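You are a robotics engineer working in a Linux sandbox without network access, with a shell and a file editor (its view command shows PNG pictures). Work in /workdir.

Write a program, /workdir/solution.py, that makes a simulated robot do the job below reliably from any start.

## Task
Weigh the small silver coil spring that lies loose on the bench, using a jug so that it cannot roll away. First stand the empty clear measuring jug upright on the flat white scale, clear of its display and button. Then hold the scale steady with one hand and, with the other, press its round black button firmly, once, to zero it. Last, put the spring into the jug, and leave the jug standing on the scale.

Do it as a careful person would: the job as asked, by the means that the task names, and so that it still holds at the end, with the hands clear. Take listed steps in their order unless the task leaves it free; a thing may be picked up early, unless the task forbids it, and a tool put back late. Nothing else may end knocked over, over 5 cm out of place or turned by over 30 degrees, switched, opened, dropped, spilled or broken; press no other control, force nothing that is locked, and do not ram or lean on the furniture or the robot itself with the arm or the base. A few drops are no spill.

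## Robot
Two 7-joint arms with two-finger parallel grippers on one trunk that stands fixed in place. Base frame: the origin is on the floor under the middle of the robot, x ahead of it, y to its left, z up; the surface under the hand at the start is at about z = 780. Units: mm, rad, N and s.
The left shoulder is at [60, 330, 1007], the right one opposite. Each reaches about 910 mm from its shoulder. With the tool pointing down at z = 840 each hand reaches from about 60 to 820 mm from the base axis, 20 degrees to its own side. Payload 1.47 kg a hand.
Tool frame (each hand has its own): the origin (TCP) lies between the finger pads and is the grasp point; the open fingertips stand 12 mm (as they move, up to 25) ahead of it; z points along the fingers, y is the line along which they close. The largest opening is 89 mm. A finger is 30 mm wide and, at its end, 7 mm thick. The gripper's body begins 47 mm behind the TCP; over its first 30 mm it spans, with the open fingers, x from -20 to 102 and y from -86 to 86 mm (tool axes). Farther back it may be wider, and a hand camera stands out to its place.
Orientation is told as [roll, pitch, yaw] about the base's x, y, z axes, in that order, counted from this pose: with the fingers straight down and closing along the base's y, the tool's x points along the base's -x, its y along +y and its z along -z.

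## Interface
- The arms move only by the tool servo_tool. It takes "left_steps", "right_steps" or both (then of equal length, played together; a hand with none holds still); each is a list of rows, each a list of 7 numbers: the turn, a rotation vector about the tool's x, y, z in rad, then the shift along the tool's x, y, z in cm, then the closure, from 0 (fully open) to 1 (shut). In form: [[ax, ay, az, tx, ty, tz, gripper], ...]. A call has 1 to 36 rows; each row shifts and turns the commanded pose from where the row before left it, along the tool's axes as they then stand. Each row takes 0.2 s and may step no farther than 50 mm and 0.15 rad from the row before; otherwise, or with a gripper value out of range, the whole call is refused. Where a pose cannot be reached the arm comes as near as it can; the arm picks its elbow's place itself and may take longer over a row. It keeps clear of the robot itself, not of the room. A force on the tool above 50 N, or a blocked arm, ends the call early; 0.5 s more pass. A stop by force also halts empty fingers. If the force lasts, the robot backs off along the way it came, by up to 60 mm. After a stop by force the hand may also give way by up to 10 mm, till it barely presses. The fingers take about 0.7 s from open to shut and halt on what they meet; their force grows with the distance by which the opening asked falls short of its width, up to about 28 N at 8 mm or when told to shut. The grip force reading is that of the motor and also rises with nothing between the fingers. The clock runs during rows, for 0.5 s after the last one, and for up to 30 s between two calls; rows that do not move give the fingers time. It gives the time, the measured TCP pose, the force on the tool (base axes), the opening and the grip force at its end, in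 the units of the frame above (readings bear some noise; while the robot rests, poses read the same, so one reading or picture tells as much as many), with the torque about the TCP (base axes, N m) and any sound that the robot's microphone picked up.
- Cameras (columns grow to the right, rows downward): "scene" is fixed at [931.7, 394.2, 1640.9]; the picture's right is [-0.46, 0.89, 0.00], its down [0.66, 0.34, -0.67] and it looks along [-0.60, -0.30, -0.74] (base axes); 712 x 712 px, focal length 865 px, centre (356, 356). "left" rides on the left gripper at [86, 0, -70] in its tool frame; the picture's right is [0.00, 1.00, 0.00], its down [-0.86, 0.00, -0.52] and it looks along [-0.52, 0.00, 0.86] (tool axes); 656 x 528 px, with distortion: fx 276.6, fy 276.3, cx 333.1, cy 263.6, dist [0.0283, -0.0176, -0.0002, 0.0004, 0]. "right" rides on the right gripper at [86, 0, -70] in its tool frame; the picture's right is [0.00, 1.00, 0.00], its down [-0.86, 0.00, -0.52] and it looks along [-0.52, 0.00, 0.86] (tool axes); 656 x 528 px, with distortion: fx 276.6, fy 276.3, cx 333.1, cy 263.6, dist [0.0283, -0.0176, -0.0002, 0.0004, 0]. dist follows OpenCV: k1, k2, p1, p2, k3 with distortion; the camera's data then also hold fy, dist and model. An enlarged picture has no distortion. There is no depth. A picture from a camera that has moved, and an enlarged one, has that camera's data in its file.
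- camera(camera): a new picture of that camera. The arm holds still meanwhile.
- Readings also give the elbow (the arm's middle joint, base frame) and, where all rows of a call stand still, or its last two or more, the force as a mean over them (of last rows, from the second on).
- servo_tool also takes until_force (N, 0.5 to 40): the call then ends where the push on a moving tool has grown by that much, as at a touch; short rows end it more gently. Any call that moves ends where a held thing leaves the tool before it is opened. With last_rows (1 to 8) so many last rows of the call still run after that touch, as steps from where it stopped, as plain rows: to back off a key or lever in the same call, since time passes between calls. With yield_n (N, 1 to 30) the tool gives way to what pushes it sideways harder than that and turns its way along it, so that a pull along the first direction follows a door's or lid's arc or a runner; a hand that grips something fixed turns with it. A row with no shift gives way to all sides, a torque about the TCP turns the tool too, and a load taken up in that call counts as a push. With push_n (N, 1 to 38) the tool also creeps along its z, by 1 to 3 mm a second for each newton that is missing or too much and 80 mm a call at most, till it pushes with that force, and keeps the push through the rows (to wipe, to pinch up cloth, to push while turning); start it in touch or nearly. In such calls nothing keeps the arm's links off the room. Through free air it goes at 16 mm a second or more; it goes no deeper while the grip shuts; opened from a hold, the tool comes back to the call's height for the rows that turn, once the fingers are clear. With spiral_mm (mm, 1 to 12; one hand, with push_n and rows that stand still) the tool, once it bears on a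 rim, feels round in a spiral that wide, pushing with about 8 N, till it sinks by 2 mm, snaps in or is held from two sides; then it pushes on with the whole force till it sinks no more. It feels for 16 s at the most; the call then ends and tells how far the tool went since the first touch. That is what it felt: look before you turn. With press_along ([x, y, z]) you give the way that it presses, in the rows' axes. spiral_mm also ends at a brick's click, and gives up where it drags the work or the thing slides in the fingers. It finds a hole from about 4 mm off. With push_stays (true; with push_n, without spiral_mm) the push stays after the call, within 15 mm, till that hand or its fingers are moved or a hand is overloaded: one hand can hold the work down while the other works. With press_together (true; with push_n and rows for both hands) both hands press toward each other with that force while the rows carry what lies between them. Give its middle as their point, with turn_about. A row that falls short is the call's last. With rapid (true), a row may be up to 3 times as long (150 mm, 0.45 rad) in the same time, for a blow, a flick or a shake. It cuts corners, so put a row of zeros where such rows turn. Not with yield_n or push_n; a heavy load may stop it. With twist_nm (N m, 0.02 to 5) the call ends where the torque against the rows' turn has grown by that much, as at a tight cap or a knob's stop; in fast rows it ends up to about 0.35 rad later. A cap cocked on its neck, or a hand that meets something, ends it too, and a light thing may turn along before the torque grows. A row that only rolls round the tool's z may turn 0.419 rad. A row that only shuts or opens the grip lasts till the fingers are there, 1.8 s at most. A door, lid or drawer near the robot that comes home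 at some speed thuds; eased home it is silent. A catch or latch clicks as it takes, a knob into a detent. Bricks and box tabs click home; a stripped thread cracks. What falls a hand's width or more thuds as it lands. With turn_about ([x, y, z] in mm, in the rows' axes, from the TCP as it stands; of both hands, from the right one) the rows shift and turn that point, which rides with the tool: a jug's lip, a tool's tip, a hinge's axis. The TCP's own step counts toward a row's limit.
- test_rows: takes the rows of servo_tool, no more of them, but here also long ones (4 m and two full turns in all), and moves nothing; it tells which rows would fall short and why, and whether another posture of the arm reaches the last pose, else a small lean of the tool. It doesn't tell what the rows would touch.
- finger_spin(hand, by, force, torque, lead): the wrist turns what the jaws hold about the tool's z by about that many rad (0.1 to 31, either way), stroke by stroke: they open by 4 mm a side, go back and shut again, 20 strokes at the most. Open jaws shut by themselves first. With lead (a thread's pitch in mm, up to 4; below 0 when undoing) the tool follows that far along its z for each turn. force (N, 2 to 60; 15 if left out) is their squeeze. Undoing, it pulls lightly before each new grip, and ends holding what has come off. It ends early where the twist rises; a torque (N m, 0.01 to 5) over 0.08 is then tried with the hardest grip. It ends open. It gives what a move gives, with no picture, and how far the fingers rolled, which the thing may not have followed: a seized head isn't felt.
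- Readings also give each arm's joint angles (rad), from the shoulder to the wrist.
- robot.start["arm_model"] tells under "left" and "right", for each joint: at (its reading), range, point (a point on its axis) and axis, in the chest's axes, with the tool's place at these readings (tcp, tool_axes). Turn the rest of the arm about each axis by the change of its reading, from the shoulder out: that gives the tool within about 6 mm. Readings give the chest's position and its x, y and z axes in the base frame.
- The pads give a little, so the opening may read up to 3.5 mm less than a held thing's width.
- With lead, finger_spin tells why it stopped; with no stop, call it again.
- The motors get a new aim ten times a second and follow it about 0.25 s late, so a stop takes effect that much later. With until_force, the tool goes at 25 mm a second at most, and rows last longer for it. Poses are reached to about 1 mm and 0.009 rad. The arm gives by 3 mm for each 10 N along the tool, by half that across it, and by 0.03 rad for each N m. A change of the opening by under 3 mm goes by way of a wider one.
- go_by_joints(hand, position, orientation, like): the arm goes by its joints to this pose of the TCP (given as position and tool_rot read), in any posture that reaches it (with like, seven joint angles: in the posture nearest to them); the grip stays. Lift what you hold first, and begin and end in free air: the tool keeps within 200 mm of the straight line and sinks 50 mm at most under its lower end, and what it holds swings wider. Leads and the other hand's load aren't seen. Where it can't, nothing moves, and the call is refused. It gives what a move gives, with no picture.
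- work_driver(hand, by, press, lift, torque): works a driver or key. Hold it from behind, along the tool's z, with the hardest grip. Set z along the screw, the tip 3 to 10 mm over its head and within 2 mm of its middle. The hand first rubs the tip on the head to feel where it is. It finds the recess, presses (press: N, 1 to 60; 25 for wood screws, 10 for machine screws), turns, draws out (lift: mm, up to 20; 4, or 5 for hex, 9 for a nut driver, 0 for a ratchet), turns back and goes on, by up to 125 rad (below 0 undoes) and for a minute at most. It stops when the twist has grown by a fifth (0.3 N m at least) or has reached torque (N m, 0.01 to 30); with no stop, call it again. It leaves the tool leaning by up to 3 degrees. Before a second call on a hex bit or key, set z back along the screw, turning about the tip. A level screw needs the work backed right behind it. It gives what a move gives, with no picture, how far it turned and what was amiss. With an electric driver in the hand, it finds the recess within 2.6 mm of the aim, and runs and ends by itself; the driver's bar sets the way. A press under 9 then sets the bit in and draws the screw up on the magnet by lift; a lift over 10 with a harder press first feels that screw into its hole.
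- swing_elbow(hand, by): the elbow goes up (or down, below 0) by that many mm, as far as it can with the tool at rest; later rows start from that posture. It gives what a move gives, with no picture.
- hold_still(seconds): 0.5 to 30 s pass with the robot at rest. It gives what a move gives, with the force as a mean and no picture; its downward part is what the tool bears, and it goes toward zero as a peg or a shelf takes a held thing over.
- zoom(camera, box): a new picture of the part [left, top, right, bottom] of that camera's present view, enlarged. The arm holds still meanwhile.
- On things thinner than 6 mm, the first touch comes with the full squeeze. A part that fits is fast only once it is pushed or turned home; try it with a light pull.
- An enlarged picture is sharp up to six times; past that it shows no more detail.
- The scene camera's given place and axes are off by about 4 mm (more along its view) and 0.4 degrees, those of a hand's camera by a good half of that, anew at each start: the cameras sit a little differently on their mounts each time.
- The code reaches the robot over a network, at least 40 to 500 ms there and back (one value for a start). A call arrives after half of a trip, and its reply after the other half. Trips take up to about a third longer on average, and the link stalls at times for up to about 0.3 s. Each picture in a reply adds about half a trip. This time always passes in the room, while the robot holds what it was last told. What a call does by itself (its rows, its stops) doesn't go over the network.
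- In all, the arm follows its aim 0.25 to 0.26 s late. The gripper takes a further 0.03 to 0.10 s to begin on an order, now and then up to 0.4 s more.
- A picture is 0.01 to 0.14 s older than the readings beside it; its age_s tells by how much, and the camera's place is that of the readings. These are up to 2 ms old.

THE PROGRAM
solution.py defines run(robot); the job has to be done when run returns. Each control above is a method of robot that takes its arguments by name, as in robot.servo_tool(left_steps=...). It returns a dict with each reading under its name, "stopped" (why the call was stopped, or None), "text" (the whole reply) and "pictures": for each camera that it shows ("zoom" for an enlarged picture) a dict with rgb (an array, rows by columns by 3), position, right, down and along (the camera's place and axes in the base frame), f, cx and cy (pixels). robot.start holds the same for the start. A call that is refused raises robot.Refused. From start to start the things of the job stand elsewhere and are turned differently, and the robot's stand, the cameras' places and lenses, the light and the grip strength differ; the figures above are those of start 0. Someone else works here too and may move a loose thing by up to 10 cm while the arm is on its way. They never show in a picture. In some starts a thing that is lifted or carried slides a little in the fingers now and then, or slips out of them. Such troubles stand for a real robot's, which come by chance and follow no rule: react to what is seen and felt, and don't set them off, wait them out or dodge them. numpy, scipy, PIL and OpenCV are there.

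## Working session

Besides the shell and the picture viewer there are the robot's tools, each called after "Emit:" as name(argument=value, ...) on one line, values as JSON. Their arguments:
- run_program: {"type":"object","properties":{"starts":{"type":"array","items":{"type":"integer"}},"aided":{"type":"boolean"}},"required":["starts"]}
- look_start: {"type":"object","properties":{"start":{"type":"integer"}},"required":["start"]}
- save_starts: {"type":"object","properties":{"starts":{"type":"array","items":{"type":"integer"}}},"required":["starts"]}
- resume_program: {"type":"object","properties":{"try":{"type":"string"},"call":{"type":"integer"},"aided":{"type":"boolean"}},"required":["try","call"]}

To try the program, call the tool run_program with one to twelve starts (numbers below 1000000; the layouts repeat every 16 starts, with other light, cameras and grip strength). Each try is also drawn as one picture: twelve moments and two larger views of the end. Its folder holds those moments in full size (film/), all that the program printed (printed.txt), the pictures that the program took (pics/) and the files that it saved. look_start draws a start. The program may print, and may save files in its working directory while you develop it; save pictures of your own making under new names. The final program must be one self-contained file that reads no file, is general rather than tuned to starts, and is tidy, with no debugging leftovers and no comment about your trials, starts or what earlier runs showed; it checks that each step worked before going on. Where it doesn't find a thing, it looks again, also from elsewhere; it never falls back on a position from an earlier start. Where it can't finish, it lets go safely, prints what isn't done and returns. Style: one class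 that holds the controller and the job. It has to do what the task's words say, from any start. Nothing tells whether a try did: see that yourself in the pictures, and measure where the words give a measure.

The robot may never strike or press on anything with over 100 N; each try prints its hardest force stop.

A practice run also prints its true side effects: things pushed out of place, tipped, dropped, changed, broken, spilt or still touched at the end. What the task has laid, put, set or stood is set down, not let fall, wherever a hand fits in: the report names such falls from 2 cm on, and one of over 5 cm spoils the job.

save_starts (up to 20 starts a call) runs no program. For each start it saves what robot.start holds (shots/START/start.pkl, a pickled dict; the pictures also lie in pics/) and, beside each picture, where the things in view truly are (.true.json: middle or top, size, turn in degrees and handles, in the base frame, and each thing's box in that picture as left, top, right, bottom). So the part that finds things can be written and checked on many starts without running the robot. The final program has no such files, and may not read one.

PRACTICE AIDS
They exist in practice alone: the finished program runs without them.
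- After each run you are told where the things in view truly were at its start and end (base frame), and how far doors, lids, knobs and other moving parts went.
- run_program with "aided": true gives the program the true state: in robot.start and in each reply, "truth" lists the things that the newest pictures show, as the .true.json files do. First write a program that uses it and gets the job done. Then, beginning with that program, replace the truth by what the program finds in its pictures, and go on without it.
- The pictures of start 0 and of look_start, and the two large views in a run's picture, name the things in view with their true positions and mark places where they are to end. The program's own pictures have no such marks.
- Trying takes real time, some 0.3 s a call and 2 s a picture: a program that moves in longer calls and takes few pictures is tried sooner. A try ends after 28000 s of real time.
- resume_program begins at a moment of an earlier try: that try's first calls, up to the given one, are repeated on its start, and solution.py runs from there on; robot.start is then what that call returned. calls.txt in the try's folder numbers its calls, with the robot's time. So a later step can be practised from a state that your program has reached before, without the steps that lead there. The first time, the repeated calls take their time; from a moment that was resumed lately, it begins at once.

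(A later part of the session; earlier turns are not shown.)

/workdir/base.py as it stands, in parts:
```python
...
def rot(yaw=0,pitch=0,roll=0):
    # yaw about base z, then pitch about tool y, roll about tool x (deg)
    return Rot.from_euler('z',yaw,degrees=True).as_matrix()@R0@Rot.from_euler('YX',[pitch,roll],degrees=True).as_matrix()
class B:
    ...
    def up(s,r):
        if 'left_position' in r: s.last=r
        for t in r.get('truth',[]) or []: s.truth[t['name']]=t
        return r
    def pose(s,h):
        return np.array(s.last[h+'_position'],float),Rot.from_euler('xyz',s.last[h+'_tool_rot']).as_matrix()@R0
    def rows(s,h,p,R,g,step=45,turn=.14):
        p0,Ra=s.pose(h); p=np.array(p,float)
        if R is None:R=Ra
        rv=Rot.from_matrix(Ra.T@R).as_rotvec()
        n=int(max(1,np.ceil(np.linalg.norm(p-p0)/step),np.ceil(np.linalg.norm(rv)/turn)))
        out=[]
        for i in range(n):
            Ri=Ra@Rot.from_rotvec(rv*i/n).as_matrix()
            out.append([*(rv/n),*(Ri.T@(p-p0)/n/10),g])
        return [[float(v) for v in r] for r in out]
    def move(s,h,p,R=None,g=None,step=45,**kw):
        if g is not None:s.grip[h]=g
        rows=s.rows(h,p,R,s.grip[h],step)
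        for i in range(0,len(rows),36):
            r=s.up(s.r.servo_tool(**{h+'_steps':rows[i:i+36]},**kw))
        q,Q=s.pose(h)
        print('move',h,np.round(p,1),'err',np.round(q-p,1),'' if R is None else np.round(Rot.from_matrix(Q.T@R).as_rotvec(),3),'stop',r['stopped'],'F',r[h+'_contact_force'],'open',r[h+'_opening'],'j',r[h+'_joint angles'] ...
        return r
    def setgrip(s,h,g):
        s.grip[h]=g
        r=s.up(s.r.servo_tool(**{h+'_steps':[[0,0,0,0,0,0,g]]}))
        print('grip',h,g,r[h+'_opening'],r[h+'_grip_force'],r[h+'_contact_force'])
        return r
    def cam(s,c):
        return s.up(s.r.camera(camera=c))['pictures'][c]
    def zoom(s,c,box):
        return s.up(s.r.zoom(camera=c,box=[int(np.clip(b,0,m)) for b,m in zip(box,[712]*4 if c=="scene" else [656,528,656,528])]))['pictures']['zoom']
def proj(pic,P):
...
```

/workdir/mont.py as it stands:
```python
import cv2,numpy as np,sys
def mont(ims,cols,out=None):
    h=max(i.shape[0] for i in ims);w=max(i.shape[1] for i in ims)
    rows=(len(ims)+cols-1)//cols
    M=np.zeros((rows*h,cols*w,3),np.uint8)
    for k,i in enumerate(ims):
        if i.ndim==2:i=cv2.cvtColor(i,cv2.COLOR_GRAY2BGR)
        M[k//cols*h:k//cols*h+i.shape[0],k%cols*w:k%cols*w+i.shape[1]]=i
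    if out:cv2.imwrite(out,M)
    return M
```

View /workdir/pics/a.png

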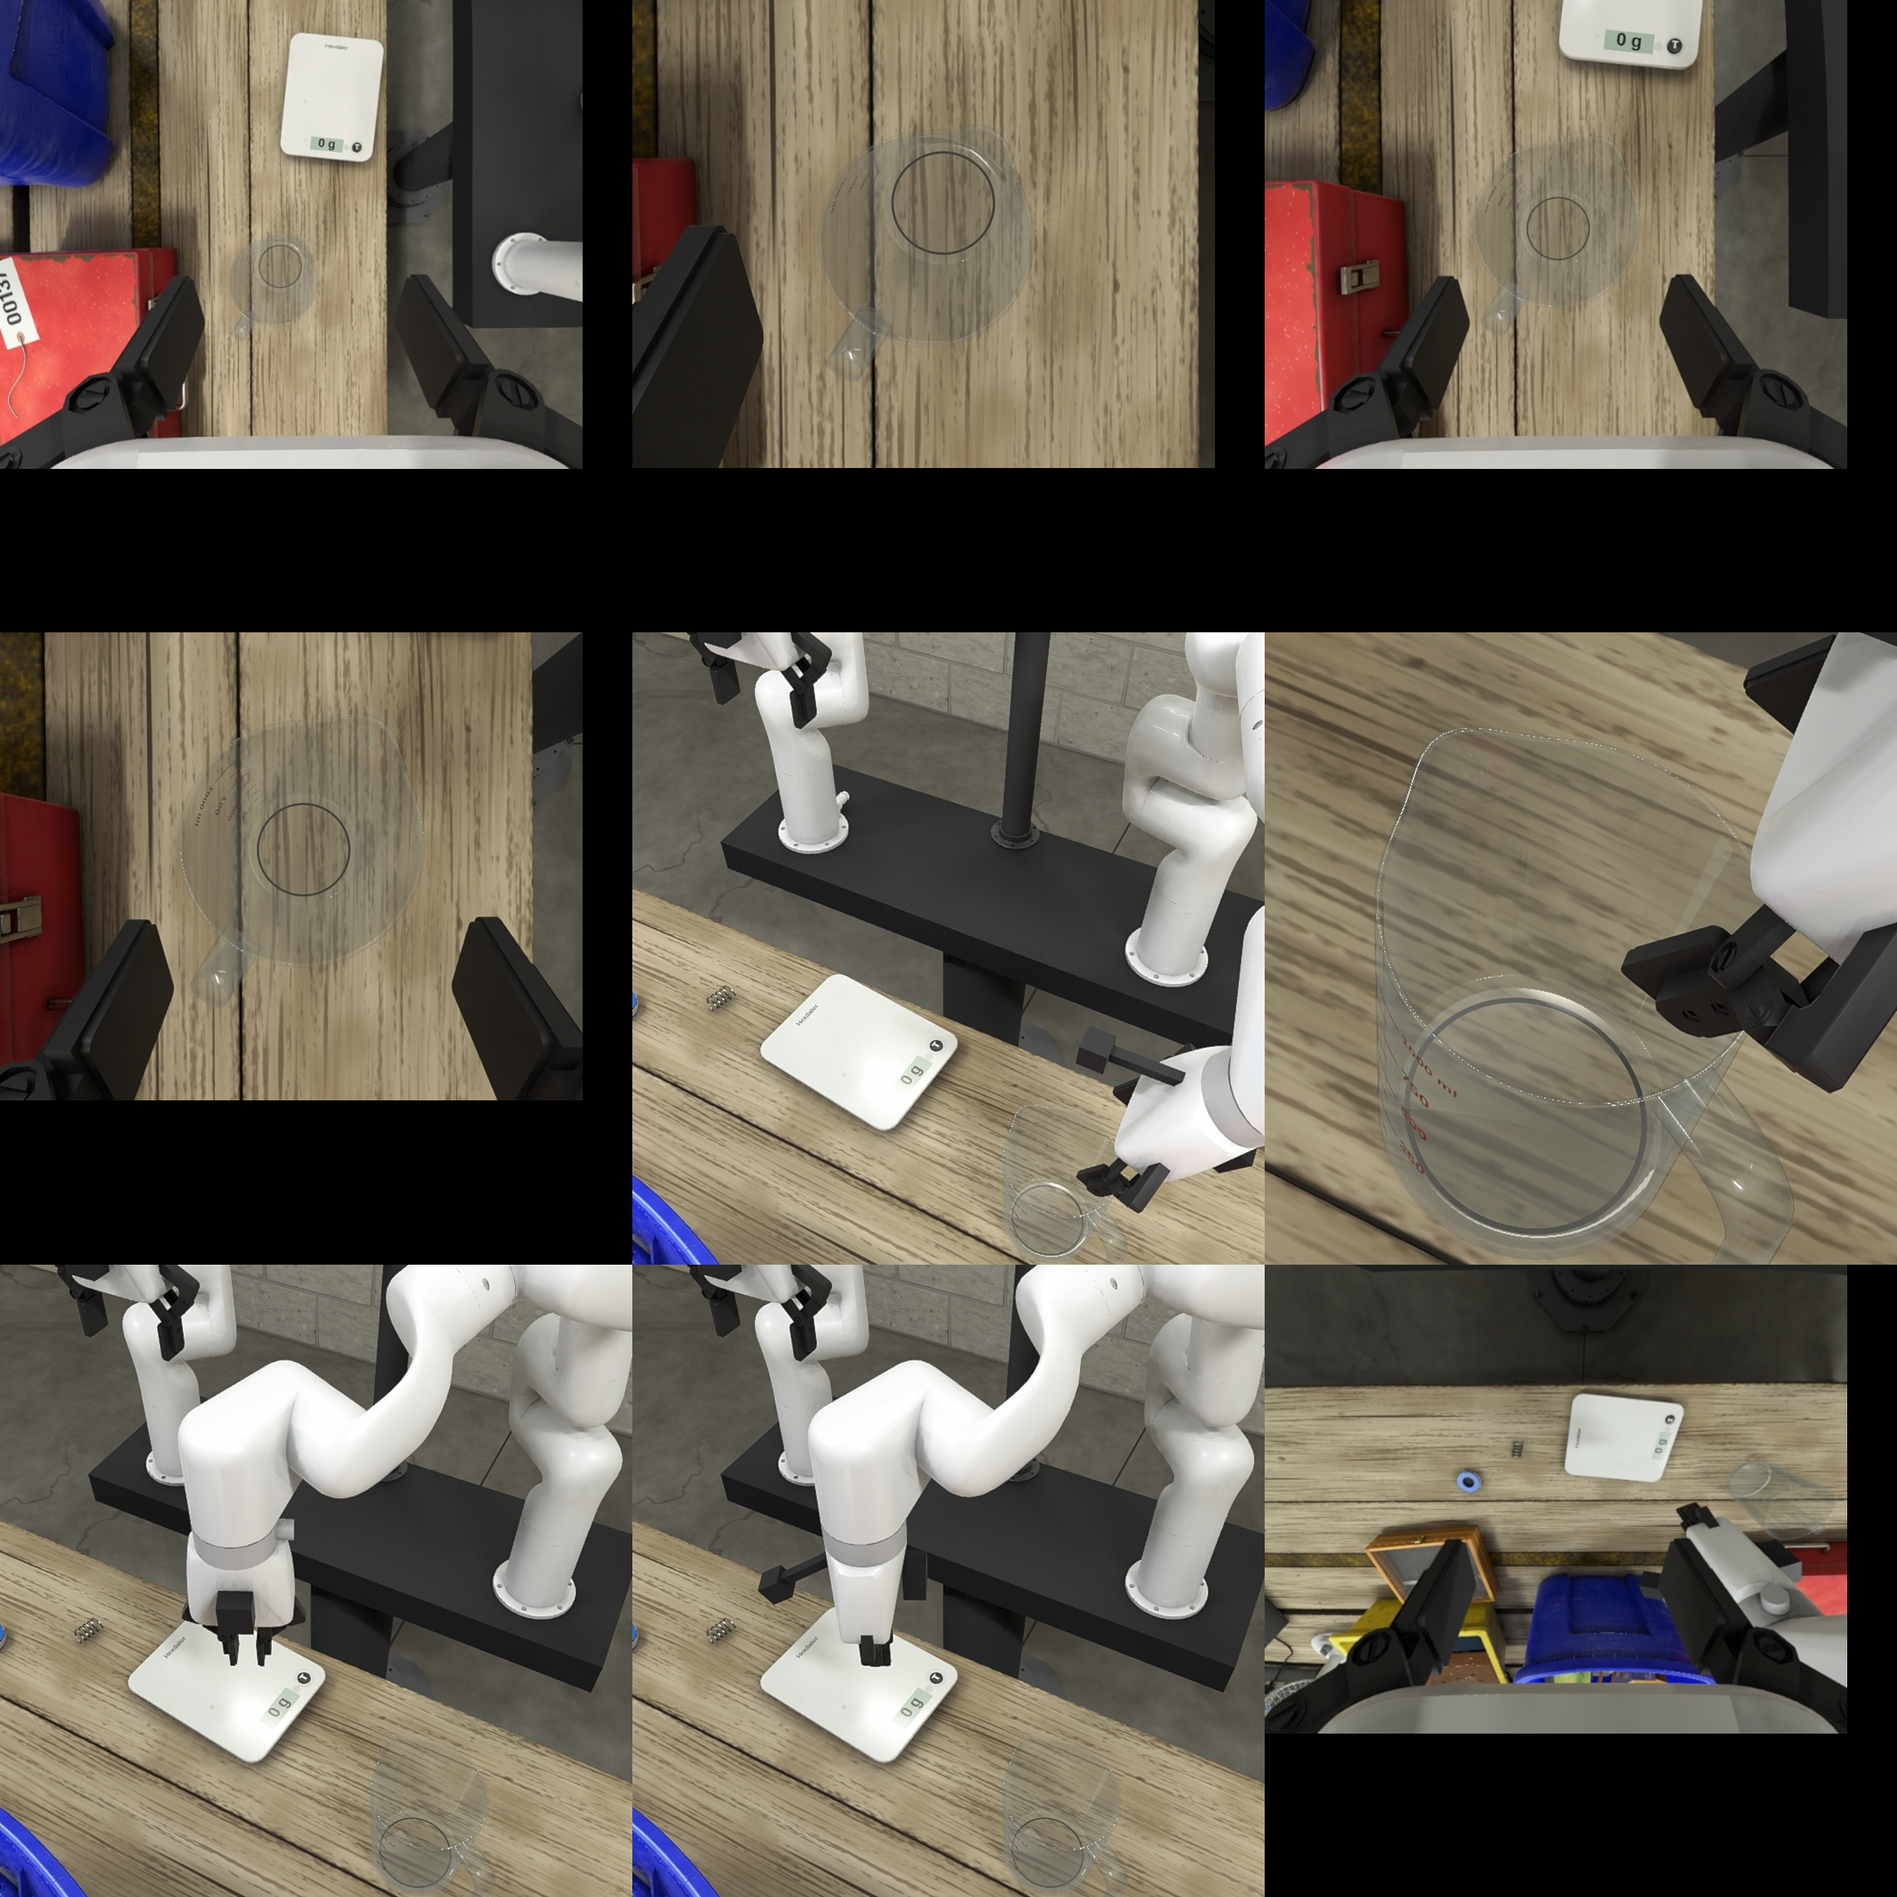

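```bash
cd /workdir; cat > util.py <<'E'
import json,cv2,numpy as np,glob,pickle
from base import proj
from mont import mont
def load(f):
    p=json.load(open(f.replace('.png','.json')))
    p={k:(np.array(v) if isinstance(v,list) else v) for k,v in p.items()}
    p['rgb']=cv2.imread(f)[...,::-1].copy();return p
def rect(pic,c,z,half,res,yaw=0):
    g=np.arange(-half,half+res/2,res);U,V=np.meshgrid(g,-g);a=np.radians(yaw)
    P=np.stack([c[0]+U*np.cos(a)-V*np.sin(a),c[1]+U*np.sin(a)+V*np.cos(a),0*U+z],-1)
    uv=proj(pic,P).astype(np.float32)
    return cv2.remap(pic['rgb'],uv[...,0],uv[...,1],cv2.INTER_CUBIC)
def grid(im,res,step=10):
    im=im.copy();n=im.shape[0]//2
    for k in range(-30,31):
        d=int(round(k*step/res))
        if abs(d)<=n:
            L=8 if k%5==0 else 3
            cv2.line(im,(n+d,n-L),(n+d,n+L),(255,0,0),1);cv2.line(im,(n-L,n+d),(n+L,n+d),(255,0,0),1)
    return im
def bgr(i):return np.ascontiguousarray(i[...,::-1])
E
python3 -c "
from util import *
p=load('runs/003_start0/pics/008_zoom.png');q=load('runs/003_start0/pics/005_zoom.png');l=load('runs/003_start0/pics/004_left.png')
ims=[grid(rect(a,(554,329),z,115,.4,57),.4) for a,z in [(p,925),(q,783)]]+[grid(rect(l,(457,18),798,115,.4,174),.4)]
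mont([bgr(i) for i in ims],3,'pics/a.png')"
```

```text
(no output)
```

View /workdir/pics/a.png

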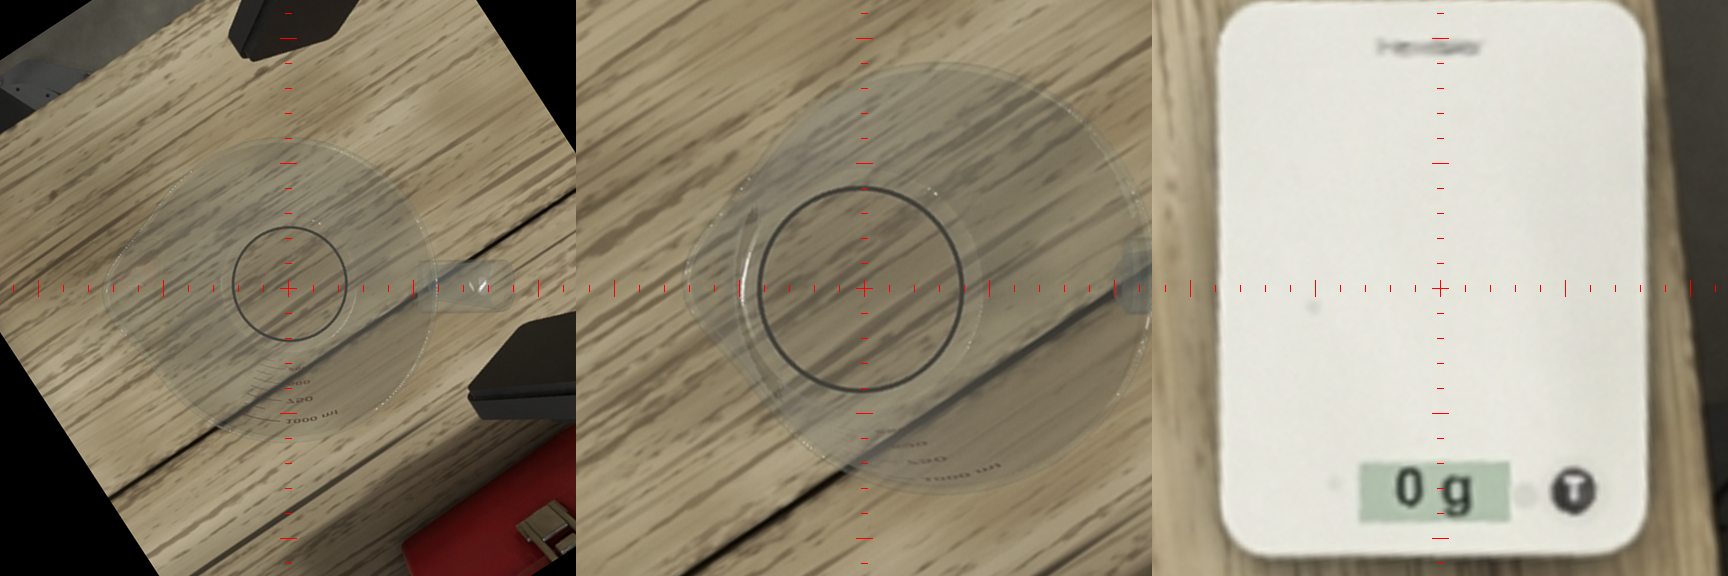

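```bash
cd /workdir; cat base.py > solution.py; cat >> solution.py <<'E'
def u(a): return np.array([np.cos(np.radians(a)),np.sin(np.radians(a)),0])
def run(robot):
    b=B(robot); T=b.truth
    jy=T['measuring jug']['yaw']; J=np.array(T['measuring jug']['centre'])-13.5*u(jy); J[2]=780
    sy=T['parts scale']['yaw']; S=np.array(T['parts scale']['centre']); S[2]=798
    def sp(x,y,z=0): return S+x*u(sy)+y*u(sy+90)+[0,0,z]
    sc=robot.start['pictures']['scene']
    def disp(tag):
        c=proj(sc,sp(0,-60)); z=b.zoom('scene',[c[0]-90,c[1]-90,c[0]+90,c[1]+90]); print('PIC',tag)
        im=z['rgb'][...,::-1].copy(); cv2.putText(im,tag,(10,40),0,1.3,(0,0,255),3); b.n+=1; cv2.imwrite(f'd{b.n:02d}.png',im)
    phi=jy+90  # 147
    yaw=phi-90
    G=J+57.5*u(phi)+[0,0,128]
    b.move('left',G+[0,0,80],rot(yaw),g=0.5)
    print(robot.hold_still(seconds=2)['left_contact_force'])
    b.move('left',G,rot(yaw),step=15)
    b.setgrip('left',1); b.setgrip('left',1)
    b.move('left',G+[0,0,45],rot(yaw),step=15)
    r=robot.hold_still(seconds=2); print(r['left_contact_force'],r['left_moment'])
    b.cam('left'); b.cam('scene'); print(T['measuring jug'])
    P=sp(0,18)
    G2=P+57.5*u(phi)+[0,0,128]
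    b.move('left',G2+[0,0,25],rot(yaw),step=25)
    b.cam('left'); print(T['measuring jug'])
    r=b.move('left',G2+[0,0,-6],rot(yaw),step=4,until_force=3); print(r['text'])
    disp('down')
    b.setgrip('left',0.5)
    b.move('left',G2+[0,0,90],rot(yaw),step=25)
    disp('jug on'); print(T['measuring jug'])
    b.move('left',[400,350,1100],rot(yaw))
    for x,y in [(60,100),(-65,-90)][:1]:
        R=rot(-90,0,-15) 
        p=sp(x,y,25)
        b.move('right',p+[0,-40,200],R,g=1)
        b.move('right',p+[0,0,20],R)
        r=b.move('right',p-[0,0,20],R,step=4,until_force=4)
        disp('touch %d %d'%(x,y))
        r=b.up(robot.servo_tool(right_steps=[[0,0,0,0,0,0,1]]*8,push_n=10,push_stays=True)); print(r['text'])
        disp('push')
        b.cam('scene')
    B_=sp(55,-86,25)
    R=rot(90,-15,0)
    b.move('left',B_+[0,50,200],R,g=1)
    b.move('left',B_+[0,0,15],R)
    b.cam('left');b.cam('scene')
    r=b.move('left',B_-[0,0,15],R,step=3,until_force=15); print(r['text']); print(T['parts scale tare button'])
    b.cam('scene');print(T['parts scale tare button'])
    b.move('left',B_+[0,0,15],R)
    b.move('left',B_+[0,50,200],R)
    disp('pressed')
    b.move('right',p+[0,0,20],None)
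    disp('released')
    robot.hold_still(seconds=3)
    disp('later')
E
```

```text
(no output)
```

Emit:
run_program(starts=[0], aided=true)

```text
start 0: the program ran to its end; ended at 57 s after 37 calls; force stops 1, the hardest at 59 N; side effects: none; picture: runs/004_start0/film.png
truly, at the start (base frame, mm): measuring jug middle [562.0, 341.0, 852.0], turned 57.0 degrees; parts scale pan top [455.0, 0.0, 798.0], turned 174.0 degrees; parts scale middle [457.0, 18.0, 789.0], turned 174.0 degrees; parts scale tare button middle [412.0, 109.0, 799.0], slid to -0.0 (shut 0.0, open 2.0); coil spring middle [475.0, -201.0, 791.0], turned -14.0 degrees
truly, at the end (base frame, mm): measuring jug middle [450.0, 29.0, 870.0], turned 75.0 degrees; parts scale pan top [455.0, 0.0, 798.0], turned 174.0 degrees; parts scale middle [457.0, 18.0, 789.0], turned 174.0 degrees; parts scale tare button middle [412.0, 109.0, 799.0], slid to -0.0 (shut 0.0, open 2.0); coil spring middle [475.0, -201.0, 791.0], turned -14.0 degrees; thread tape spool middle [551.0, -320.0, 787.0], turned -90.0 degrees; inner red case latch middle [742.0, 375.0, 864.0], turned to 0.0 degrees (shut 0.0, open 110.0)
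truly, parts that move: parts scale tare button slides from 0 (shut) to 2 (open) mm: -0 at the start, -0 to -0 on the way, -0 at the end; inner red case latch turns from 0 (shut) to 110 (open) degrees: 0 at the start, 0 to 0 on the way, 0 at the end; outer red case latch turns from 0 (shut) to 110 (open) degrees: 0 at the start, 0 to 0 on the way, 0 at the end; red case lid turns from 0 (shut) to 100 (open) degrees: -0 at the start, -0 to -0 on the way, -0 at the end
.4] open 0.0 j [0.6, -0.171, -0.012, 2.063, -0.222, 1.405, -0.927] pics []
move left [411.3 109.3 838. ] err [4.2 6.1 9.5] [-0.006 -0.049  0.023] stop None F [2.9, 9.8, 12.6] open 0.0 j [0.599, 0.084, 0.023, 2.299, -0.229, 0.894, -0.771] pics []
move left [411.3 109.3 808. ] err [ 8.1  5.2 30.7] [-0.02  -0.102  0.041] stop stopped in row 8 (left hand): the force on the tool changed by as much as was asked; the commanded pose now lies on the row's line, as far along as the tool got F [-0.5, 3.3, 3.1] open 0.0 j [0.576, 0.084, 0.024, 2.335, -0.202, 0.808, -0.787] pics []
time: 47.3
left_position: [419.4, 114.5, 838.7]
left_tool_rot: [-0.028, -0.159, 1.611]
left_contact_force: [-0.5, 3.3, 3.1]
left_moment: [-0.5, 0.08, 0.08]
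left_opening: 0.0
left_grip_force: 22.7
left_joint angles: [0.576, 0.084, 0.024, 2.335, -0.202, 0.808, -0.787]
left_elbow: [122.0, 286.7, 1293.1]
right_position: [388.2, -72.8, 822.9]
right_tool_rot: [0.274, 0.003, -1.574]
right_contact_force: [-4.2, -4.2, 7.5]
right_still pressing with: 10
right_moment: [0.07, 0.04, -0.08]
right_opening: 0.0
right_grip_force: 0.0
right_joint angles: [0.323, -0.012, 0.365, 2.595, -0.463, 0.379, -0.464]
right_elbow: [95.5, -297.9, 1301.0]
left joints allow a turn about the tool's z of: [2.269, -3.84]
chest position: [-0.3, 0.2, 1007.0]
chest axes: [[1.0, 0.0, 0.0003], [0.0, 1.0, -0.0002], [-0.0003, 0.0002, 1.0]]
stops so far: 1, the hardest at 59 N
stopped in row 8 (left hand): the force on the tool changed by as much as was asked; the commanded pose now lies on the row's line, as far along as the tool got
{'name': 'parts scale tare button', 'centre': [412.0, 109.0, 799.0], 'handles': [[412.0, 109.0, 800.0]], 'moves': 'slides', 'axis': [0.0, 0.0, -1.0], 'now': -0.0, 'shut_open': [0.0, 2.0]}
{'name': 'parts scale tare button', 'centre': [412.0, 109.0, 799.0], 'handles': [[412.0, 109.0, 800.0]], 'moves': 'slides', 'axis': [0.0, 0.0, -1.0], 'now': -0.0, 'shut_open': [0.0, 2.0]}
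move left [411.3 109.3 838. ] err [5.  6.9 3.9] [ 0.007 -0.047  0.027] stop None F [4.0, 16.2, 10.0] open 0.0 j [0.586, 0.103, 0.031, 2.29, -0.223, 0.892, -0.773] pics []
move left [ 411.3  159.3 1023. ] err [ -5.4 -19.3  -0.9] [-0.01   0.068 -0.031] stop None F [1.4, -0.2, -0.2] open 0.0 j [0.597, -0.133, 0.061, 2.023, -0.26, 1.454, -0.892] pics []
PIC pressed
move right [386.9 -75.2 843. ] err [-1.8 -0.7 -5.5]  stop None F [-0.5, -0.4, 0.2] open 0.0 j [0.333, -0.072, 0.368, 2.602, -0.36, 0.426, -0.553] pics []
PIC released
PIC later
```

```bash
cd /workdir; ls runs/004_start0; grep -v -E '^(left_|right_|chest|time|left joints|right joints)' runs/004_start0/printed.txt | cut -c1-260 | head -50; python3 -c "
from mont import *
import glob
fs=sorted(glob.glob('runs/004_start0/d*.png'));print(fs)
g=sorted(glob.glob('runs/004_start0/pics/*scene.png'))[1:]+sorted(glob.glob('runs/004_start0/pics/*left.png'))[1:]
mont([cv2.resize(cv2.imread(f),None,fx=.55,fy=.55,interpolation=cv2.INTER_AREA) for f in fs+g],4,'pics/a.png')"
```

```text
calls.txt
d01.png
d02.png
d03.png
d04.png
d05.png
d06.png
d07.png
film
film.png
pics
printed.txt
solution.py
move left [506.4 361.  988. ] err [-1.3 -0.2 -0.8] [-0.    -0.003  0.   ] stop None F [0.3, 0.6, -0.1] open 44.6 j [0.552, -0.106, -0.599, 2.079, -0.063, 1.154, -2.166] pics []
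[-0.1, -0.6, 0.4]
move left [506.4 361.  908. ] err [ 0.1 -0.4 -0.8] [ 0.    -0.002 -0.002] stop None F [0.9, 0.6, -1.0] open 44.6 j [0.536, 0.0, -0.604, 2.222, 0.002, 0.922, -2.217] pics []
grip left 1 6.1 27.6 [0.2, 0.0, 3.3]
grip left 1 6.1 27.8 [-0.2, 0.6, 4.2]
move left [506.4 361.  953. ] err [-0.7  1.2 -4. ] [0.023 0.005 0.003] stop None F [-0.2, 0.5, -1.3] open 6.1 j [0.532, -0.054, -0.588, 2.142, -0.054, 1.061, -2.169] pics []
[0.8, 0.3, -1.9] [0.06, 0.07, 0.01]
{'name': 'measuring jug', 'centre': [556.0, 347.0, 889.0], 'size': [173.0, 120.0, 145.0], 'yaw': 58.0, 'tilt': 5, 'foot_top_z': [811.0, 968.0], 'handles': [[599.0, 415.0, 897.0]]}
move left [406.9  31.4 951. ] err [ 2.3 -1.5  1.2] [-0.001 -0.003 -0.002] stop None F [-0.6, 0.0, -2.6] open 6.1 j [0.827, -0.016, -0.119, 2.105, 0.002, 1.051, -1.44] pics []
{'name': 'measuring jug', 'centre': [460.0, 13.0, 893.0], 'size': [173.0, 120.0, 145.0], 'yaw': 58.0, 'tilt': 4, 'foot_top_z': [817.0, 970.0], 'handles': [[503.0, 81.0, 900.0]]}
move left [406.9  31.4 920. ] err [-0.2  0.2 11. ] [-0.005 -0.003 -0.002] stop stopped in row 8 (left hand): the force on the tool changed by as much as was asked; the commanded pose now lies on the row's line, as far along as the tool got F [-0.5, 0.9, -0.3] 
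stopped in row 8 (left hand): the force on the tool changed by as much as was asked; the commanded pose now lies on the row's line, as far along as the tool got
PIC down
grip left 0.5 44.0 0.1 [0.1, 0.2, -0.3]
move left [ 406.9   31.4 1016. ] err [-1.3 -1.1 -0.5] [0.004 0.003 0.007] stop None F [-0.7, -0.5, -0.7] open 44.0 j [0.815, -0.065, -0.096, 1.972, -0.01, 1.239, -1.419] pics []
PIC jug on
{'name': 'measuring jug', 'centre': [457.0, 15.0, 870.0], 'size': [173.0, 120.0, 145.0], 'yaw': 59.0, 'tilt': 0, 'foot_top_z': [798.0, 943.0], 'handles': [[499.0, 84.0, 878.0]]}
move left [ 400  350 1100] err [-0.3  0.6 -1.2] [-0.003 -0.    -0.002] stop None F [0.4, -0.6, -0.1] open 44.0 j [0.576, -0.536, -0.463, 2.098, -0.227, 1.529, -1.97] pics []
move right [ 386.9 -115.2 1023. ] err [0.6 0.2 0.3] [ 0.003  0.003 -0.005] stop None F [0.4, -0.1, -0.2] open 0.0 j [0.426, -0.469, 0.204, 2.384, -0.075, 1.005, -0.913] pics []
move right [386.9 -75.2 843. ] err [11.2 12.4 41.2] [ 0.07  -0.07  -0.017] stop stopped in row 5 (right hand): the force on the tool passed its limit at 59 N (the readings are from after the stop); the commanded pose is now the measured one F [1.1, -0.5, 0.8] 
move right [386.9 -75.2 803. ] err [ 0.4  2.7 20. ] [ 0.009  0.    -0.   ] stop stopped in row 18 (right hand): the force on the tool changed by as much as was asked; the commanded pose now lies on the row's line, as far along as the tool got F [-0.1, -0.8, 1.
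PIC touch 60 100
stops so far: 1, the hardest at 59 N
PIC push
move left [ 411.3  159.3 1023. ] err [ 1.4 -3.6 -3.4] [0.002 0.001 0.001] stop None F [0.0, -0.7, -0.4] open 0.0 j [0.6, -0.171, -0.012, 2.063, -0.222, 1.405, -0.927] pics []
move left [411.3 109.3 838. ] err [4.2 6.1 9.5] [-0.006 -0.049  0.023] stop None F [2.9, 9.8, 12.6] open 0.0 j [0.599, 0.084, 0.023, 2.299, -0.229, 0.894, -0.771] pics []
move left [411.3 109.3 808. ] err [ 8.1  5.2 30.7] [-0.02  -0.102  0.041] stop stopped in row 8 (left hand): the force on the tool changed by as much as was asked; the commanded pose now lies on the row's line, as far along as the tool got F [-0.5, 3.3, 3.1] o
stops so far: 1, the hardest at 59 N
stopped in row 8 (left hand): the force on the tool changed by as much as was asked; the commanded pose now lies on the row's line, as far along as the tool got
{'name': 'parts scale tare button', 'centre': [412.0, 109.0, 799.0], 'handles': [[412.0, 109.0, 800.0]], 'moves': 'slides', 'axis': [0.0, 0.0, -1.0], 'now': -0.0, 'shut_open': [0.0, 2.0]}
{'name': 'parts scale tare button', 'centre': [412.0, 109.0, 799.0], 'handles': [[412.0, 109.0, 800.0]], 'moves': 'slides', 'axis': [0.0, 0.0, -1.0], 'now': -0.0, 'shut_open': [0.0, 2.0]}
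move left [411.3 109.3 838. ] err [5.  6.9 3.9] [ 0.007 -0.047  0.027] stop None F [4.0, 16.2, 10.0] open 0.0 j [0.586, 0.103, 0.031, 2.29, -0.223, 0.892, -0.773] pics []
move left [ 411.3  159.3 1023. ] err [ -5.4 -19.3  -0.9] [-0.01   0.068 -0.031] stop None F [1.4, -0.2, -0.2] open 0.0 j [0.597, -0.133, 0.061, 2.023, -0.26, 1.454, -0.892] pics []
PIC pressed
move right [386.9 -75.2 843. ] err [-1.8 -0.7 -5.5]  stop None F [-0.5, -0.4, 0.2] open 0.0 j [0.333, -0.072, 0.368, 2.602, -0.36, 0.426, -0.553] pics []
PIC released
PIC later
['runs/004_start0/d01.png', 'runs/004_start0/d02.png', 'runs/004_start0/d03.png', 'runs/004_start0/d04.png', 'runs/004_start0/d05.png', 'runs/004_start0/d06.png', 'runs/004_start0/d07.png']
```

View /workdir/pics/a.png

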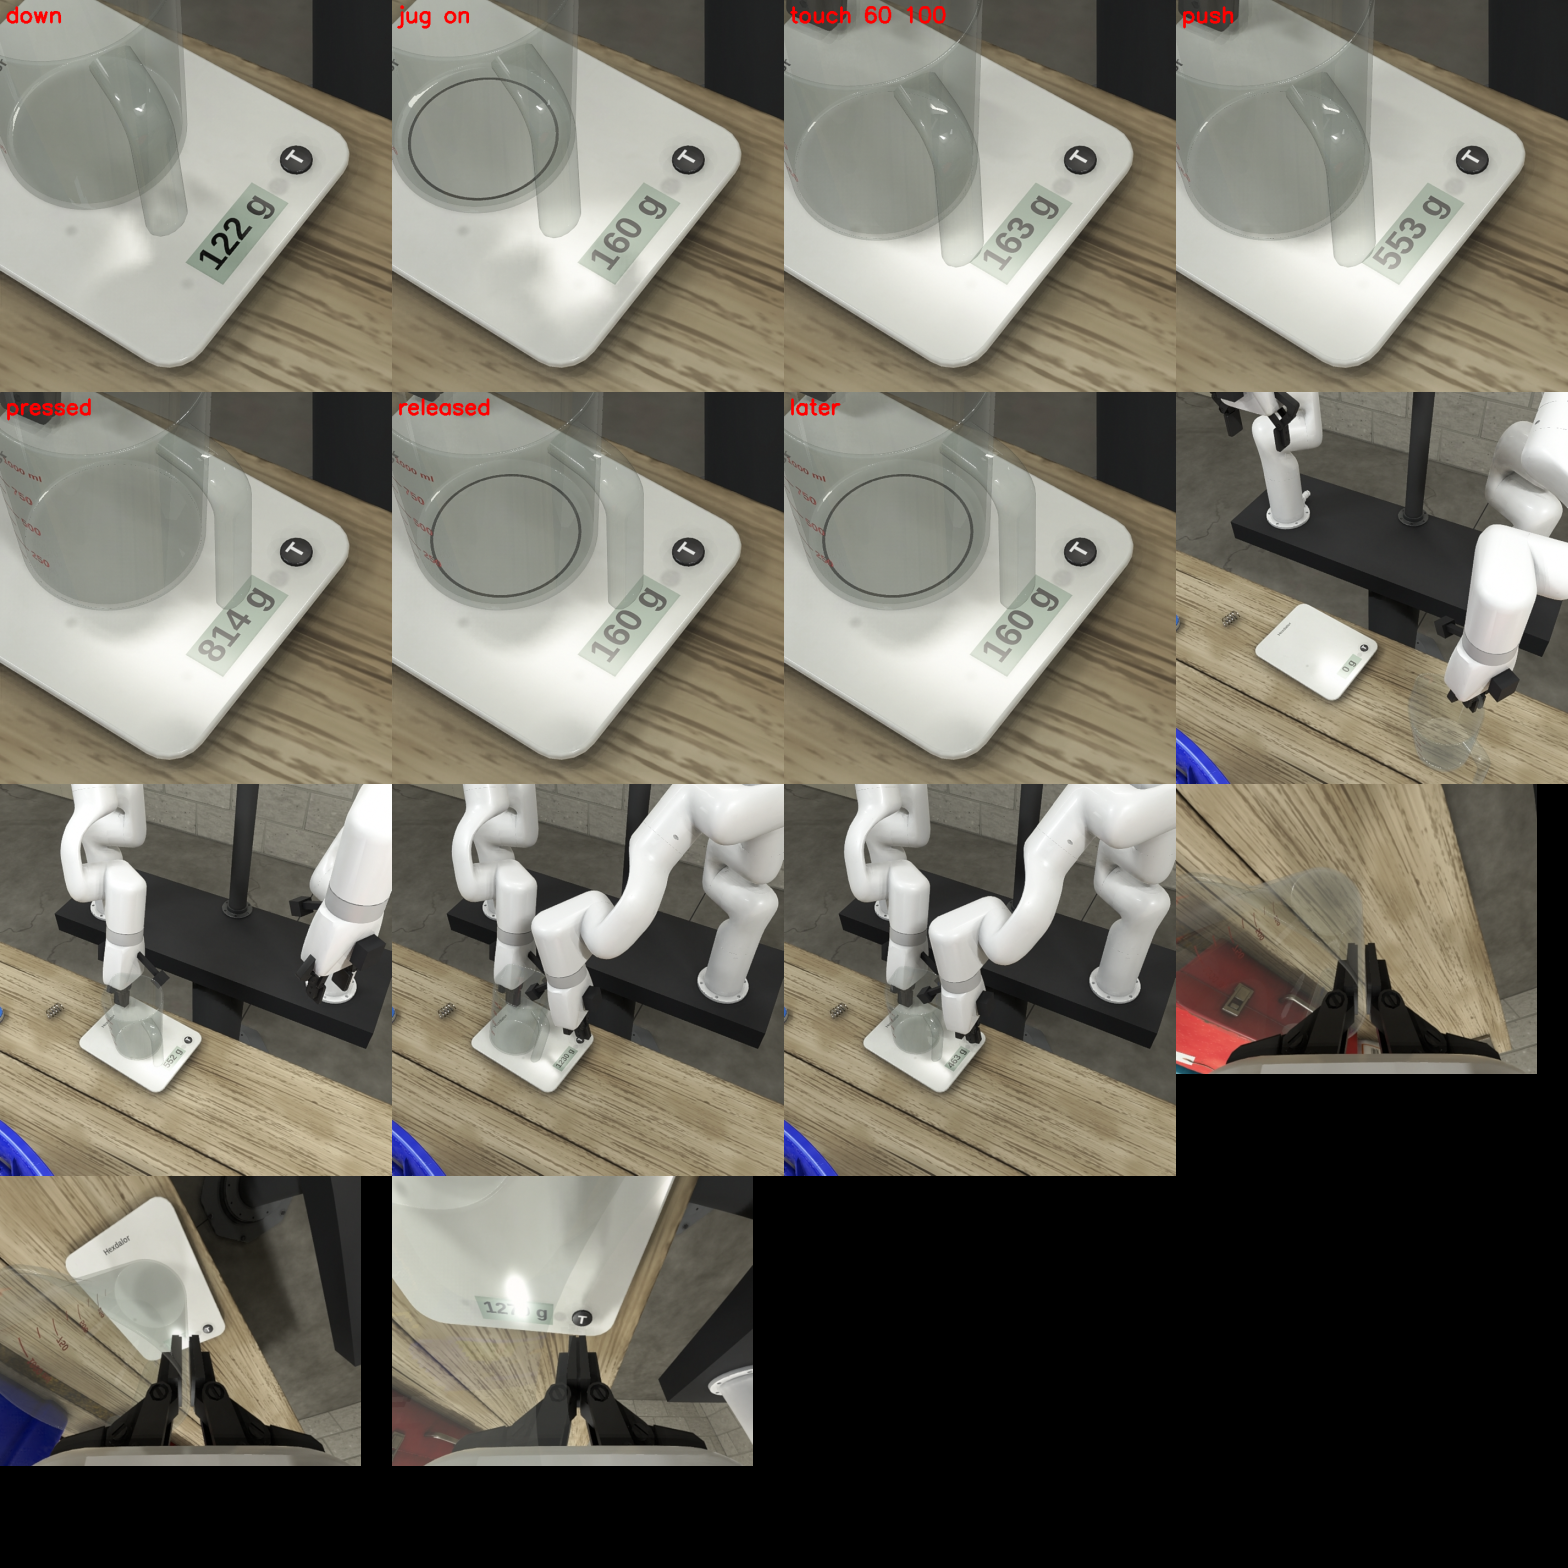

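```bash
cd /workdir; python3 - <<'E'
s=open('base.py').read()
s=s.replace("s.n=0\n","s.n=0; s.cmd={}\n")
s=s.replace("p0,Ra=s.pose(h); p=np.array(p,float)\n        if R is None:R=Ra","p0,Ra=s.cmd.get(h) or s.pose(h); p=np.array(p,float)\n        if R is None:R=Ra\n        s.cmd[h]=(p,R)")
s=s.replace("        q,Q=s.pose(h)\n","        q,Q=s.pose(h)\n        if r['stopped']: s.cmd.pop(h)\n")
s=s.replace("'stop',r['stopped']","'stop',str(r['stopped'])[:70]").replace(",'j',r[h+'_joint angles'],'pics',list(r.get('pictures',{}))","")
open('base.py','w').write(s)
E
cat base.py > solution.py; cat >> solution.py <<'E'
def u(a): return np.array([np.cos(np.radians(a)),np.sin(np.radians(a)),0])
def run(robot):
    b=B(robot); T=b.truth
    sy=T['parts scale']['yaw']; S=np.array(T['parts scale']['centre']); S[2]=798
    def sp(x,y,z=0): return S+x*u(sy)+y*u(sy+90)+[0,0,z]
    sc=robot.start['pictures']['scene']
    def disp(tag):
        c=proj(sc,sp(0,-60)); z=b.zoom('scene',[c[0]-90,c[1]-90,c[0]+90,c[1]+90]); print('PIC',tag)
        im=z['rgb'][...,::-1].copy(); cv2.putText(im,tag,(10,40),0,1.3,(0,0,255),3); b.n+=1; cv2.imwrite(f'd{b.n:02d}.png',im)
    # outline of right hand seen from the left camera looking along -y
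    b.move('left',[480,300,1150],rot(90))
    b.move('left',[480,260,1130],rot(90,121))
    out=[]
    for yaw,g in [(0,0),(0,.55),(0,.75),(0,1),(-90,1),(-90,.75),(-90,.55),(-90,0)]:
        b.move('right',[480,-150,1100],rot(yaw),g=g); b.setgrip('right',g); b.up(robot.hold_still(seconds=.5))
        pic=b.cam('left') if not out else pic
        c=proj(pic,[480,-150,1190]); z=b.zoom('left',[c[0]-140,c[1]-130,c[0]+140,c[1]+130])
        out.append((z,b.pose('right'),b.last['right_opening']))
    pickle.dump(out,open('hand.pkl','wb'))
    b.move('left',[480,300,1150],rot(90))
    R=rot(-90)
    for x,y in [(60,102),(-65,-90),(79,0),(0,20),(30,-64)]:
        p=sp(x,y,25)
        b.move('right',p+[0,0,30],R,g=1)
        r=b.move('right',p-[0,0,20],R,step=4,until_force=4)
        r=b.up(robot.servo_tool(right_steps=[[0,0,0,0,0,0,1]]*8,push_n=10,push_stays=True)); print(r['right_position'],r['right_contact_force'])
        disp('push %d %d'%(x,y))
        b.cmd.pop('right',None)
        b.move('right',p+[0,0,30],R,g=1)
    p=sp(55,-86,25)
    b.move('right',p+[0,0,30],R,g=1)
    r=b.move('right',p-[0,0,20],R,step=4,until_force=1.5); b.cam('scene'); print(r['text'],T['parts scale tare button'])
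    for i in range(14):
        r=b.up(robot.servo_tool(right_steps=[[0,0,0,0,0,.07,1]]+[[0,0,0,0,0,0,1]]*2)); print(r['right_position'],r['right_contact_force'],T['parts scale tare button']['now'],[l for l in r['text'].split('\n') if not l.startswith(('left','right','chest','time'))])
    disp('button')
    b.move('right',p+[0,0,100],R,g=1)
    disp('after')
E
```

```text
(no output)
```

Emit:
run_program(starts=[0], aided=true)

```text
start 0: the program ran to its end; ended at 113 s after 81 calls; force stops 0; side effects: none; picture: runs/005_start0/film.png
truly, at the start (base frame, mm): measuring jug middle [562.0, 341.0, 852.0], turned 57.0 degrees; parts scale pan top [455.0, 0.0, 798.0], turned 174.0 degrees; parts scale middle [457.0, 18.0, 789.0], turned 174.0 degrees; parts scale tare button middle [412.0, 109.0, 799.0], slid to -0.0 (shut 0.0, open 2.0); coil spring middle [475.0, -201.0, 791.0], turned -14.0 degrees
truly, at the end (base frame, mm): measuring jug middle [562.0, 341.0, 852.0], turned 57.0 degrees; parts scale pan top [455.0, 0.0, 798.0], turned 174.0 degrees; parts scale middle [457.0, 18.0, 789.0], turned 174.0 degrees; parts scale tare button middle [412.0, 110.0, 799.0], slid to -0.0 (shut 0.0, open 2.0); coil spring middle [475.0, -201.0, 791.0], turned -14.0 degrees
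truly, parts that move: parts scale tare button slides from 0 (shut) to 2 (open) mm: -0 at the start, -0 to 2 on the way, -0 at the end; inner red case latch turns from 0 (shut) to 110 (open) degrees: 0 at the start, 0 to 0 on the way, 0 at the end; carton end flap turns from -70 (shut) to 40 (open) degrees: -0.1 at the start, -0.1 to -0.1 on the way, -0.1 at the end; carton top flap turns from -60 (shut) to 65 (open) degrees: 0 at the start, 0 to 0 on the way, 0 at the end
   0.    0.002] stop stopped in row 9 (right hand): the force on the tool changed by as muc F [-0.1, -1.1, -0.3] open 0.1
[434.7, 84.4, 822.3] [-2.2, -2.6, 9.3]
PIC push 30 -64
move right [433.9  84.8 853. ] err [-0.4  0.1 -6.4] [-0.003 -0.002  0.002] stop None F [0.9, 0.0, 0.3] open 0.1
move right [411.3 109.3 853. ] err [-0.5 -0.5 -6.2] [-0.003 -0.    -0.002] stop None F [-0.6, -0.9, -1.1] open 0.1
move right [411.3 109.3 803. ] err [-0.6 -0.3 20.5] [-0.002 -0.002 -0.002] stop stopped in row 8 (right hand): the force on the tool changed by as muc F [0.1, 0.5, 1.7] open 0.1
time: 90.4
left_position: [479.1, 300.0, 1151.2]
left_tool_rot: [0.0, 0.002, 1.566]
left_contact_force: [-0.4, -0.3, 0.5]
left_moment: [0.0, 0.02, 0.01]
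left_opening: 88.6
left_grip_force: 0.0
left_joint angles: [0.487, -0.173, -0.365, 1.682, -0.059, 1.618, -1.45]
left_elbow: [70.0, 344.3, 1303.9]
right_position: [410.7, 109.0, 823.5]
right_tool_rot: [-0.002, 0.002, -1.573]
right_contact_force: [0.1, 0.5, 1.7]
right_moment: [0.0, 0.01, 0.03]
right_opening: 0.1
right_grip_force: 21.7
right_joint angles: [0.745, 0.482, 0.169, 1.833, -0.101, 0.836, -0.607]
right_elbow: [186.9, -199.8, 1243.6]
right joints allow a turn about the tool's z of: [4.363, -2.967]
chest position: [0.0, -0.0, 1007.0]
chest axes: [[1.0, 0.0, 0.0], [0.0, 1.0, 0.0], [0.0, 0.0, 1.0]]
heard: click
stopped in row 8 (right hand): the force on the tool changed by as much as was asked; the commanded pose now lies on the row's line, as far along as the tool got {'name': 'parts scale tare button', 'centre': [412.0, 109.0, 798.0], 'handles': [[412.0, 109.0, 799.0]], 'moves': 'slides', 'axis': [0.0, 0.0, -1.0], 'now': 1.2, 'shut_open': [0.0, 2.0]}
[410.7, 109.0, 823.4] [0.3, 1.1, 2.2] 1.3 []
[410.7, 109.0, 823.4] [-0.1, 0.9, 1.5] 1.3 []
[410.9, 108.8, 822.7] [0.0, 0.6, 2.4] 2.0 []
[410.9, 108.8, 822.7] [0.2, 1.4, 3.1] 2.0 []
[410.9, 108.8, 822.7] [-0.4, -0.2, 4.6] 2.0 []
[411.0, 108.9, 822.6] [-2.5, -3.0, 6.6] 2.0 []
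[411.1, 108.9, 822.6] [-3.1, -2.5, 8.7] 2.0 []
[411.1, 108.9, 822.6] [-2.2, -1.6, 8.4] 2.0 []
[411.1, 108.9, 822.5] [-3.8, -2.2, 10.3] 2.0 []
[411.1, 108.9, 822.5] [-1.8, -2.1, 11.8] 2.0 []
[411.1, 108.9, 822.5] [-1.7, -1.8, 11.8] 2.0 []
[411.1, 108.9, 822.5] [-2.2, -2.2, 14.5] 2.0 []
[411.1, 109.0, 822.5] [-2.9, -3.5, 15.3] 2.0 []
[411.1, 109.0, 822.5] [-3.5, -3.7, 15.8] 2.0 []
PIC button
move right [411.3 109.3 923. ] err [ -0.5   1.8 -10.5] [-0.004 -0.002 -0.   ] stop None F [-0.8, 0.1, 0.2] open 0.1
PIC after
```

```bash
cd /workdir; python3 -c "
from util import *
from base import *
fs=sorted(glob.glob('runs/005_start0/d*.png'))
mont([cv2.resize(cv2.imread(f),None,fx=.3,fy=.3,interpolation=cv2.INTER_AREA) for f in fs],7,'pics/a.png')
out=pickle.load(open('runs/005_start0/hand.pkl','rb'))
ims=[]
for k,(z,(p,R),o) in enumerate(out):
    if k in (1,5,6):continue
    res=.6
    a=np.arange(-120,120,res);b=np.arange(-250,40,res);A,Bb=np.meshgrid(a,b)
    ax=R[:,0] if k<4 else R[:,1]
    P=p+A[...,None]*ax+Bb[...,None]*R[:,2]
    uv=proj(z,P).astype(np.float32);im=bgr(cv2.remap(z['rgb'],uv[...,0],uv[...,1],cv2.INTER_CUBIC))
    im=(255*(im/255.)**.6).astype(np.uint8)
    ov=im.copy()
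    for v in range(-120,121,20): cv2.line(ov,(int((v+120)/res),0),(int((v+120)/res),999),(0,0,255) if v%100==0 else (0,255,255),1)
    for v in range(-240,41,20): cv2.line(ov,(0,int((v+250)/res)),(999,int((v+250)/res)),(0,0,255) if v%100==0 else (0,255,255),1)
    im=cv2.addWeighted(im,.7,ov,.3,0);cv2.putText(im,str(o),(5,20),0,.7,(255,0,0),2)
    ims.append(im);print(z['position'],p)
mont(ims,3,'pics/b.png')
"
```

```text
[ 481.7  365.7 1167. ] [ 478.  -146.7 1100.4]
[ 481.7  365.7 1167. ] [ 478.  -146.7 1100.4]
[ 481.6  365.7 1167. ] [ 478.  -146.7 1100.4]
[ 481.7  365.7 1167. ] [ 480.5 -149.7 1100.4]
[ 481.7  365.7 1167. ] [ 480.5 -149.7 1100.4]
```

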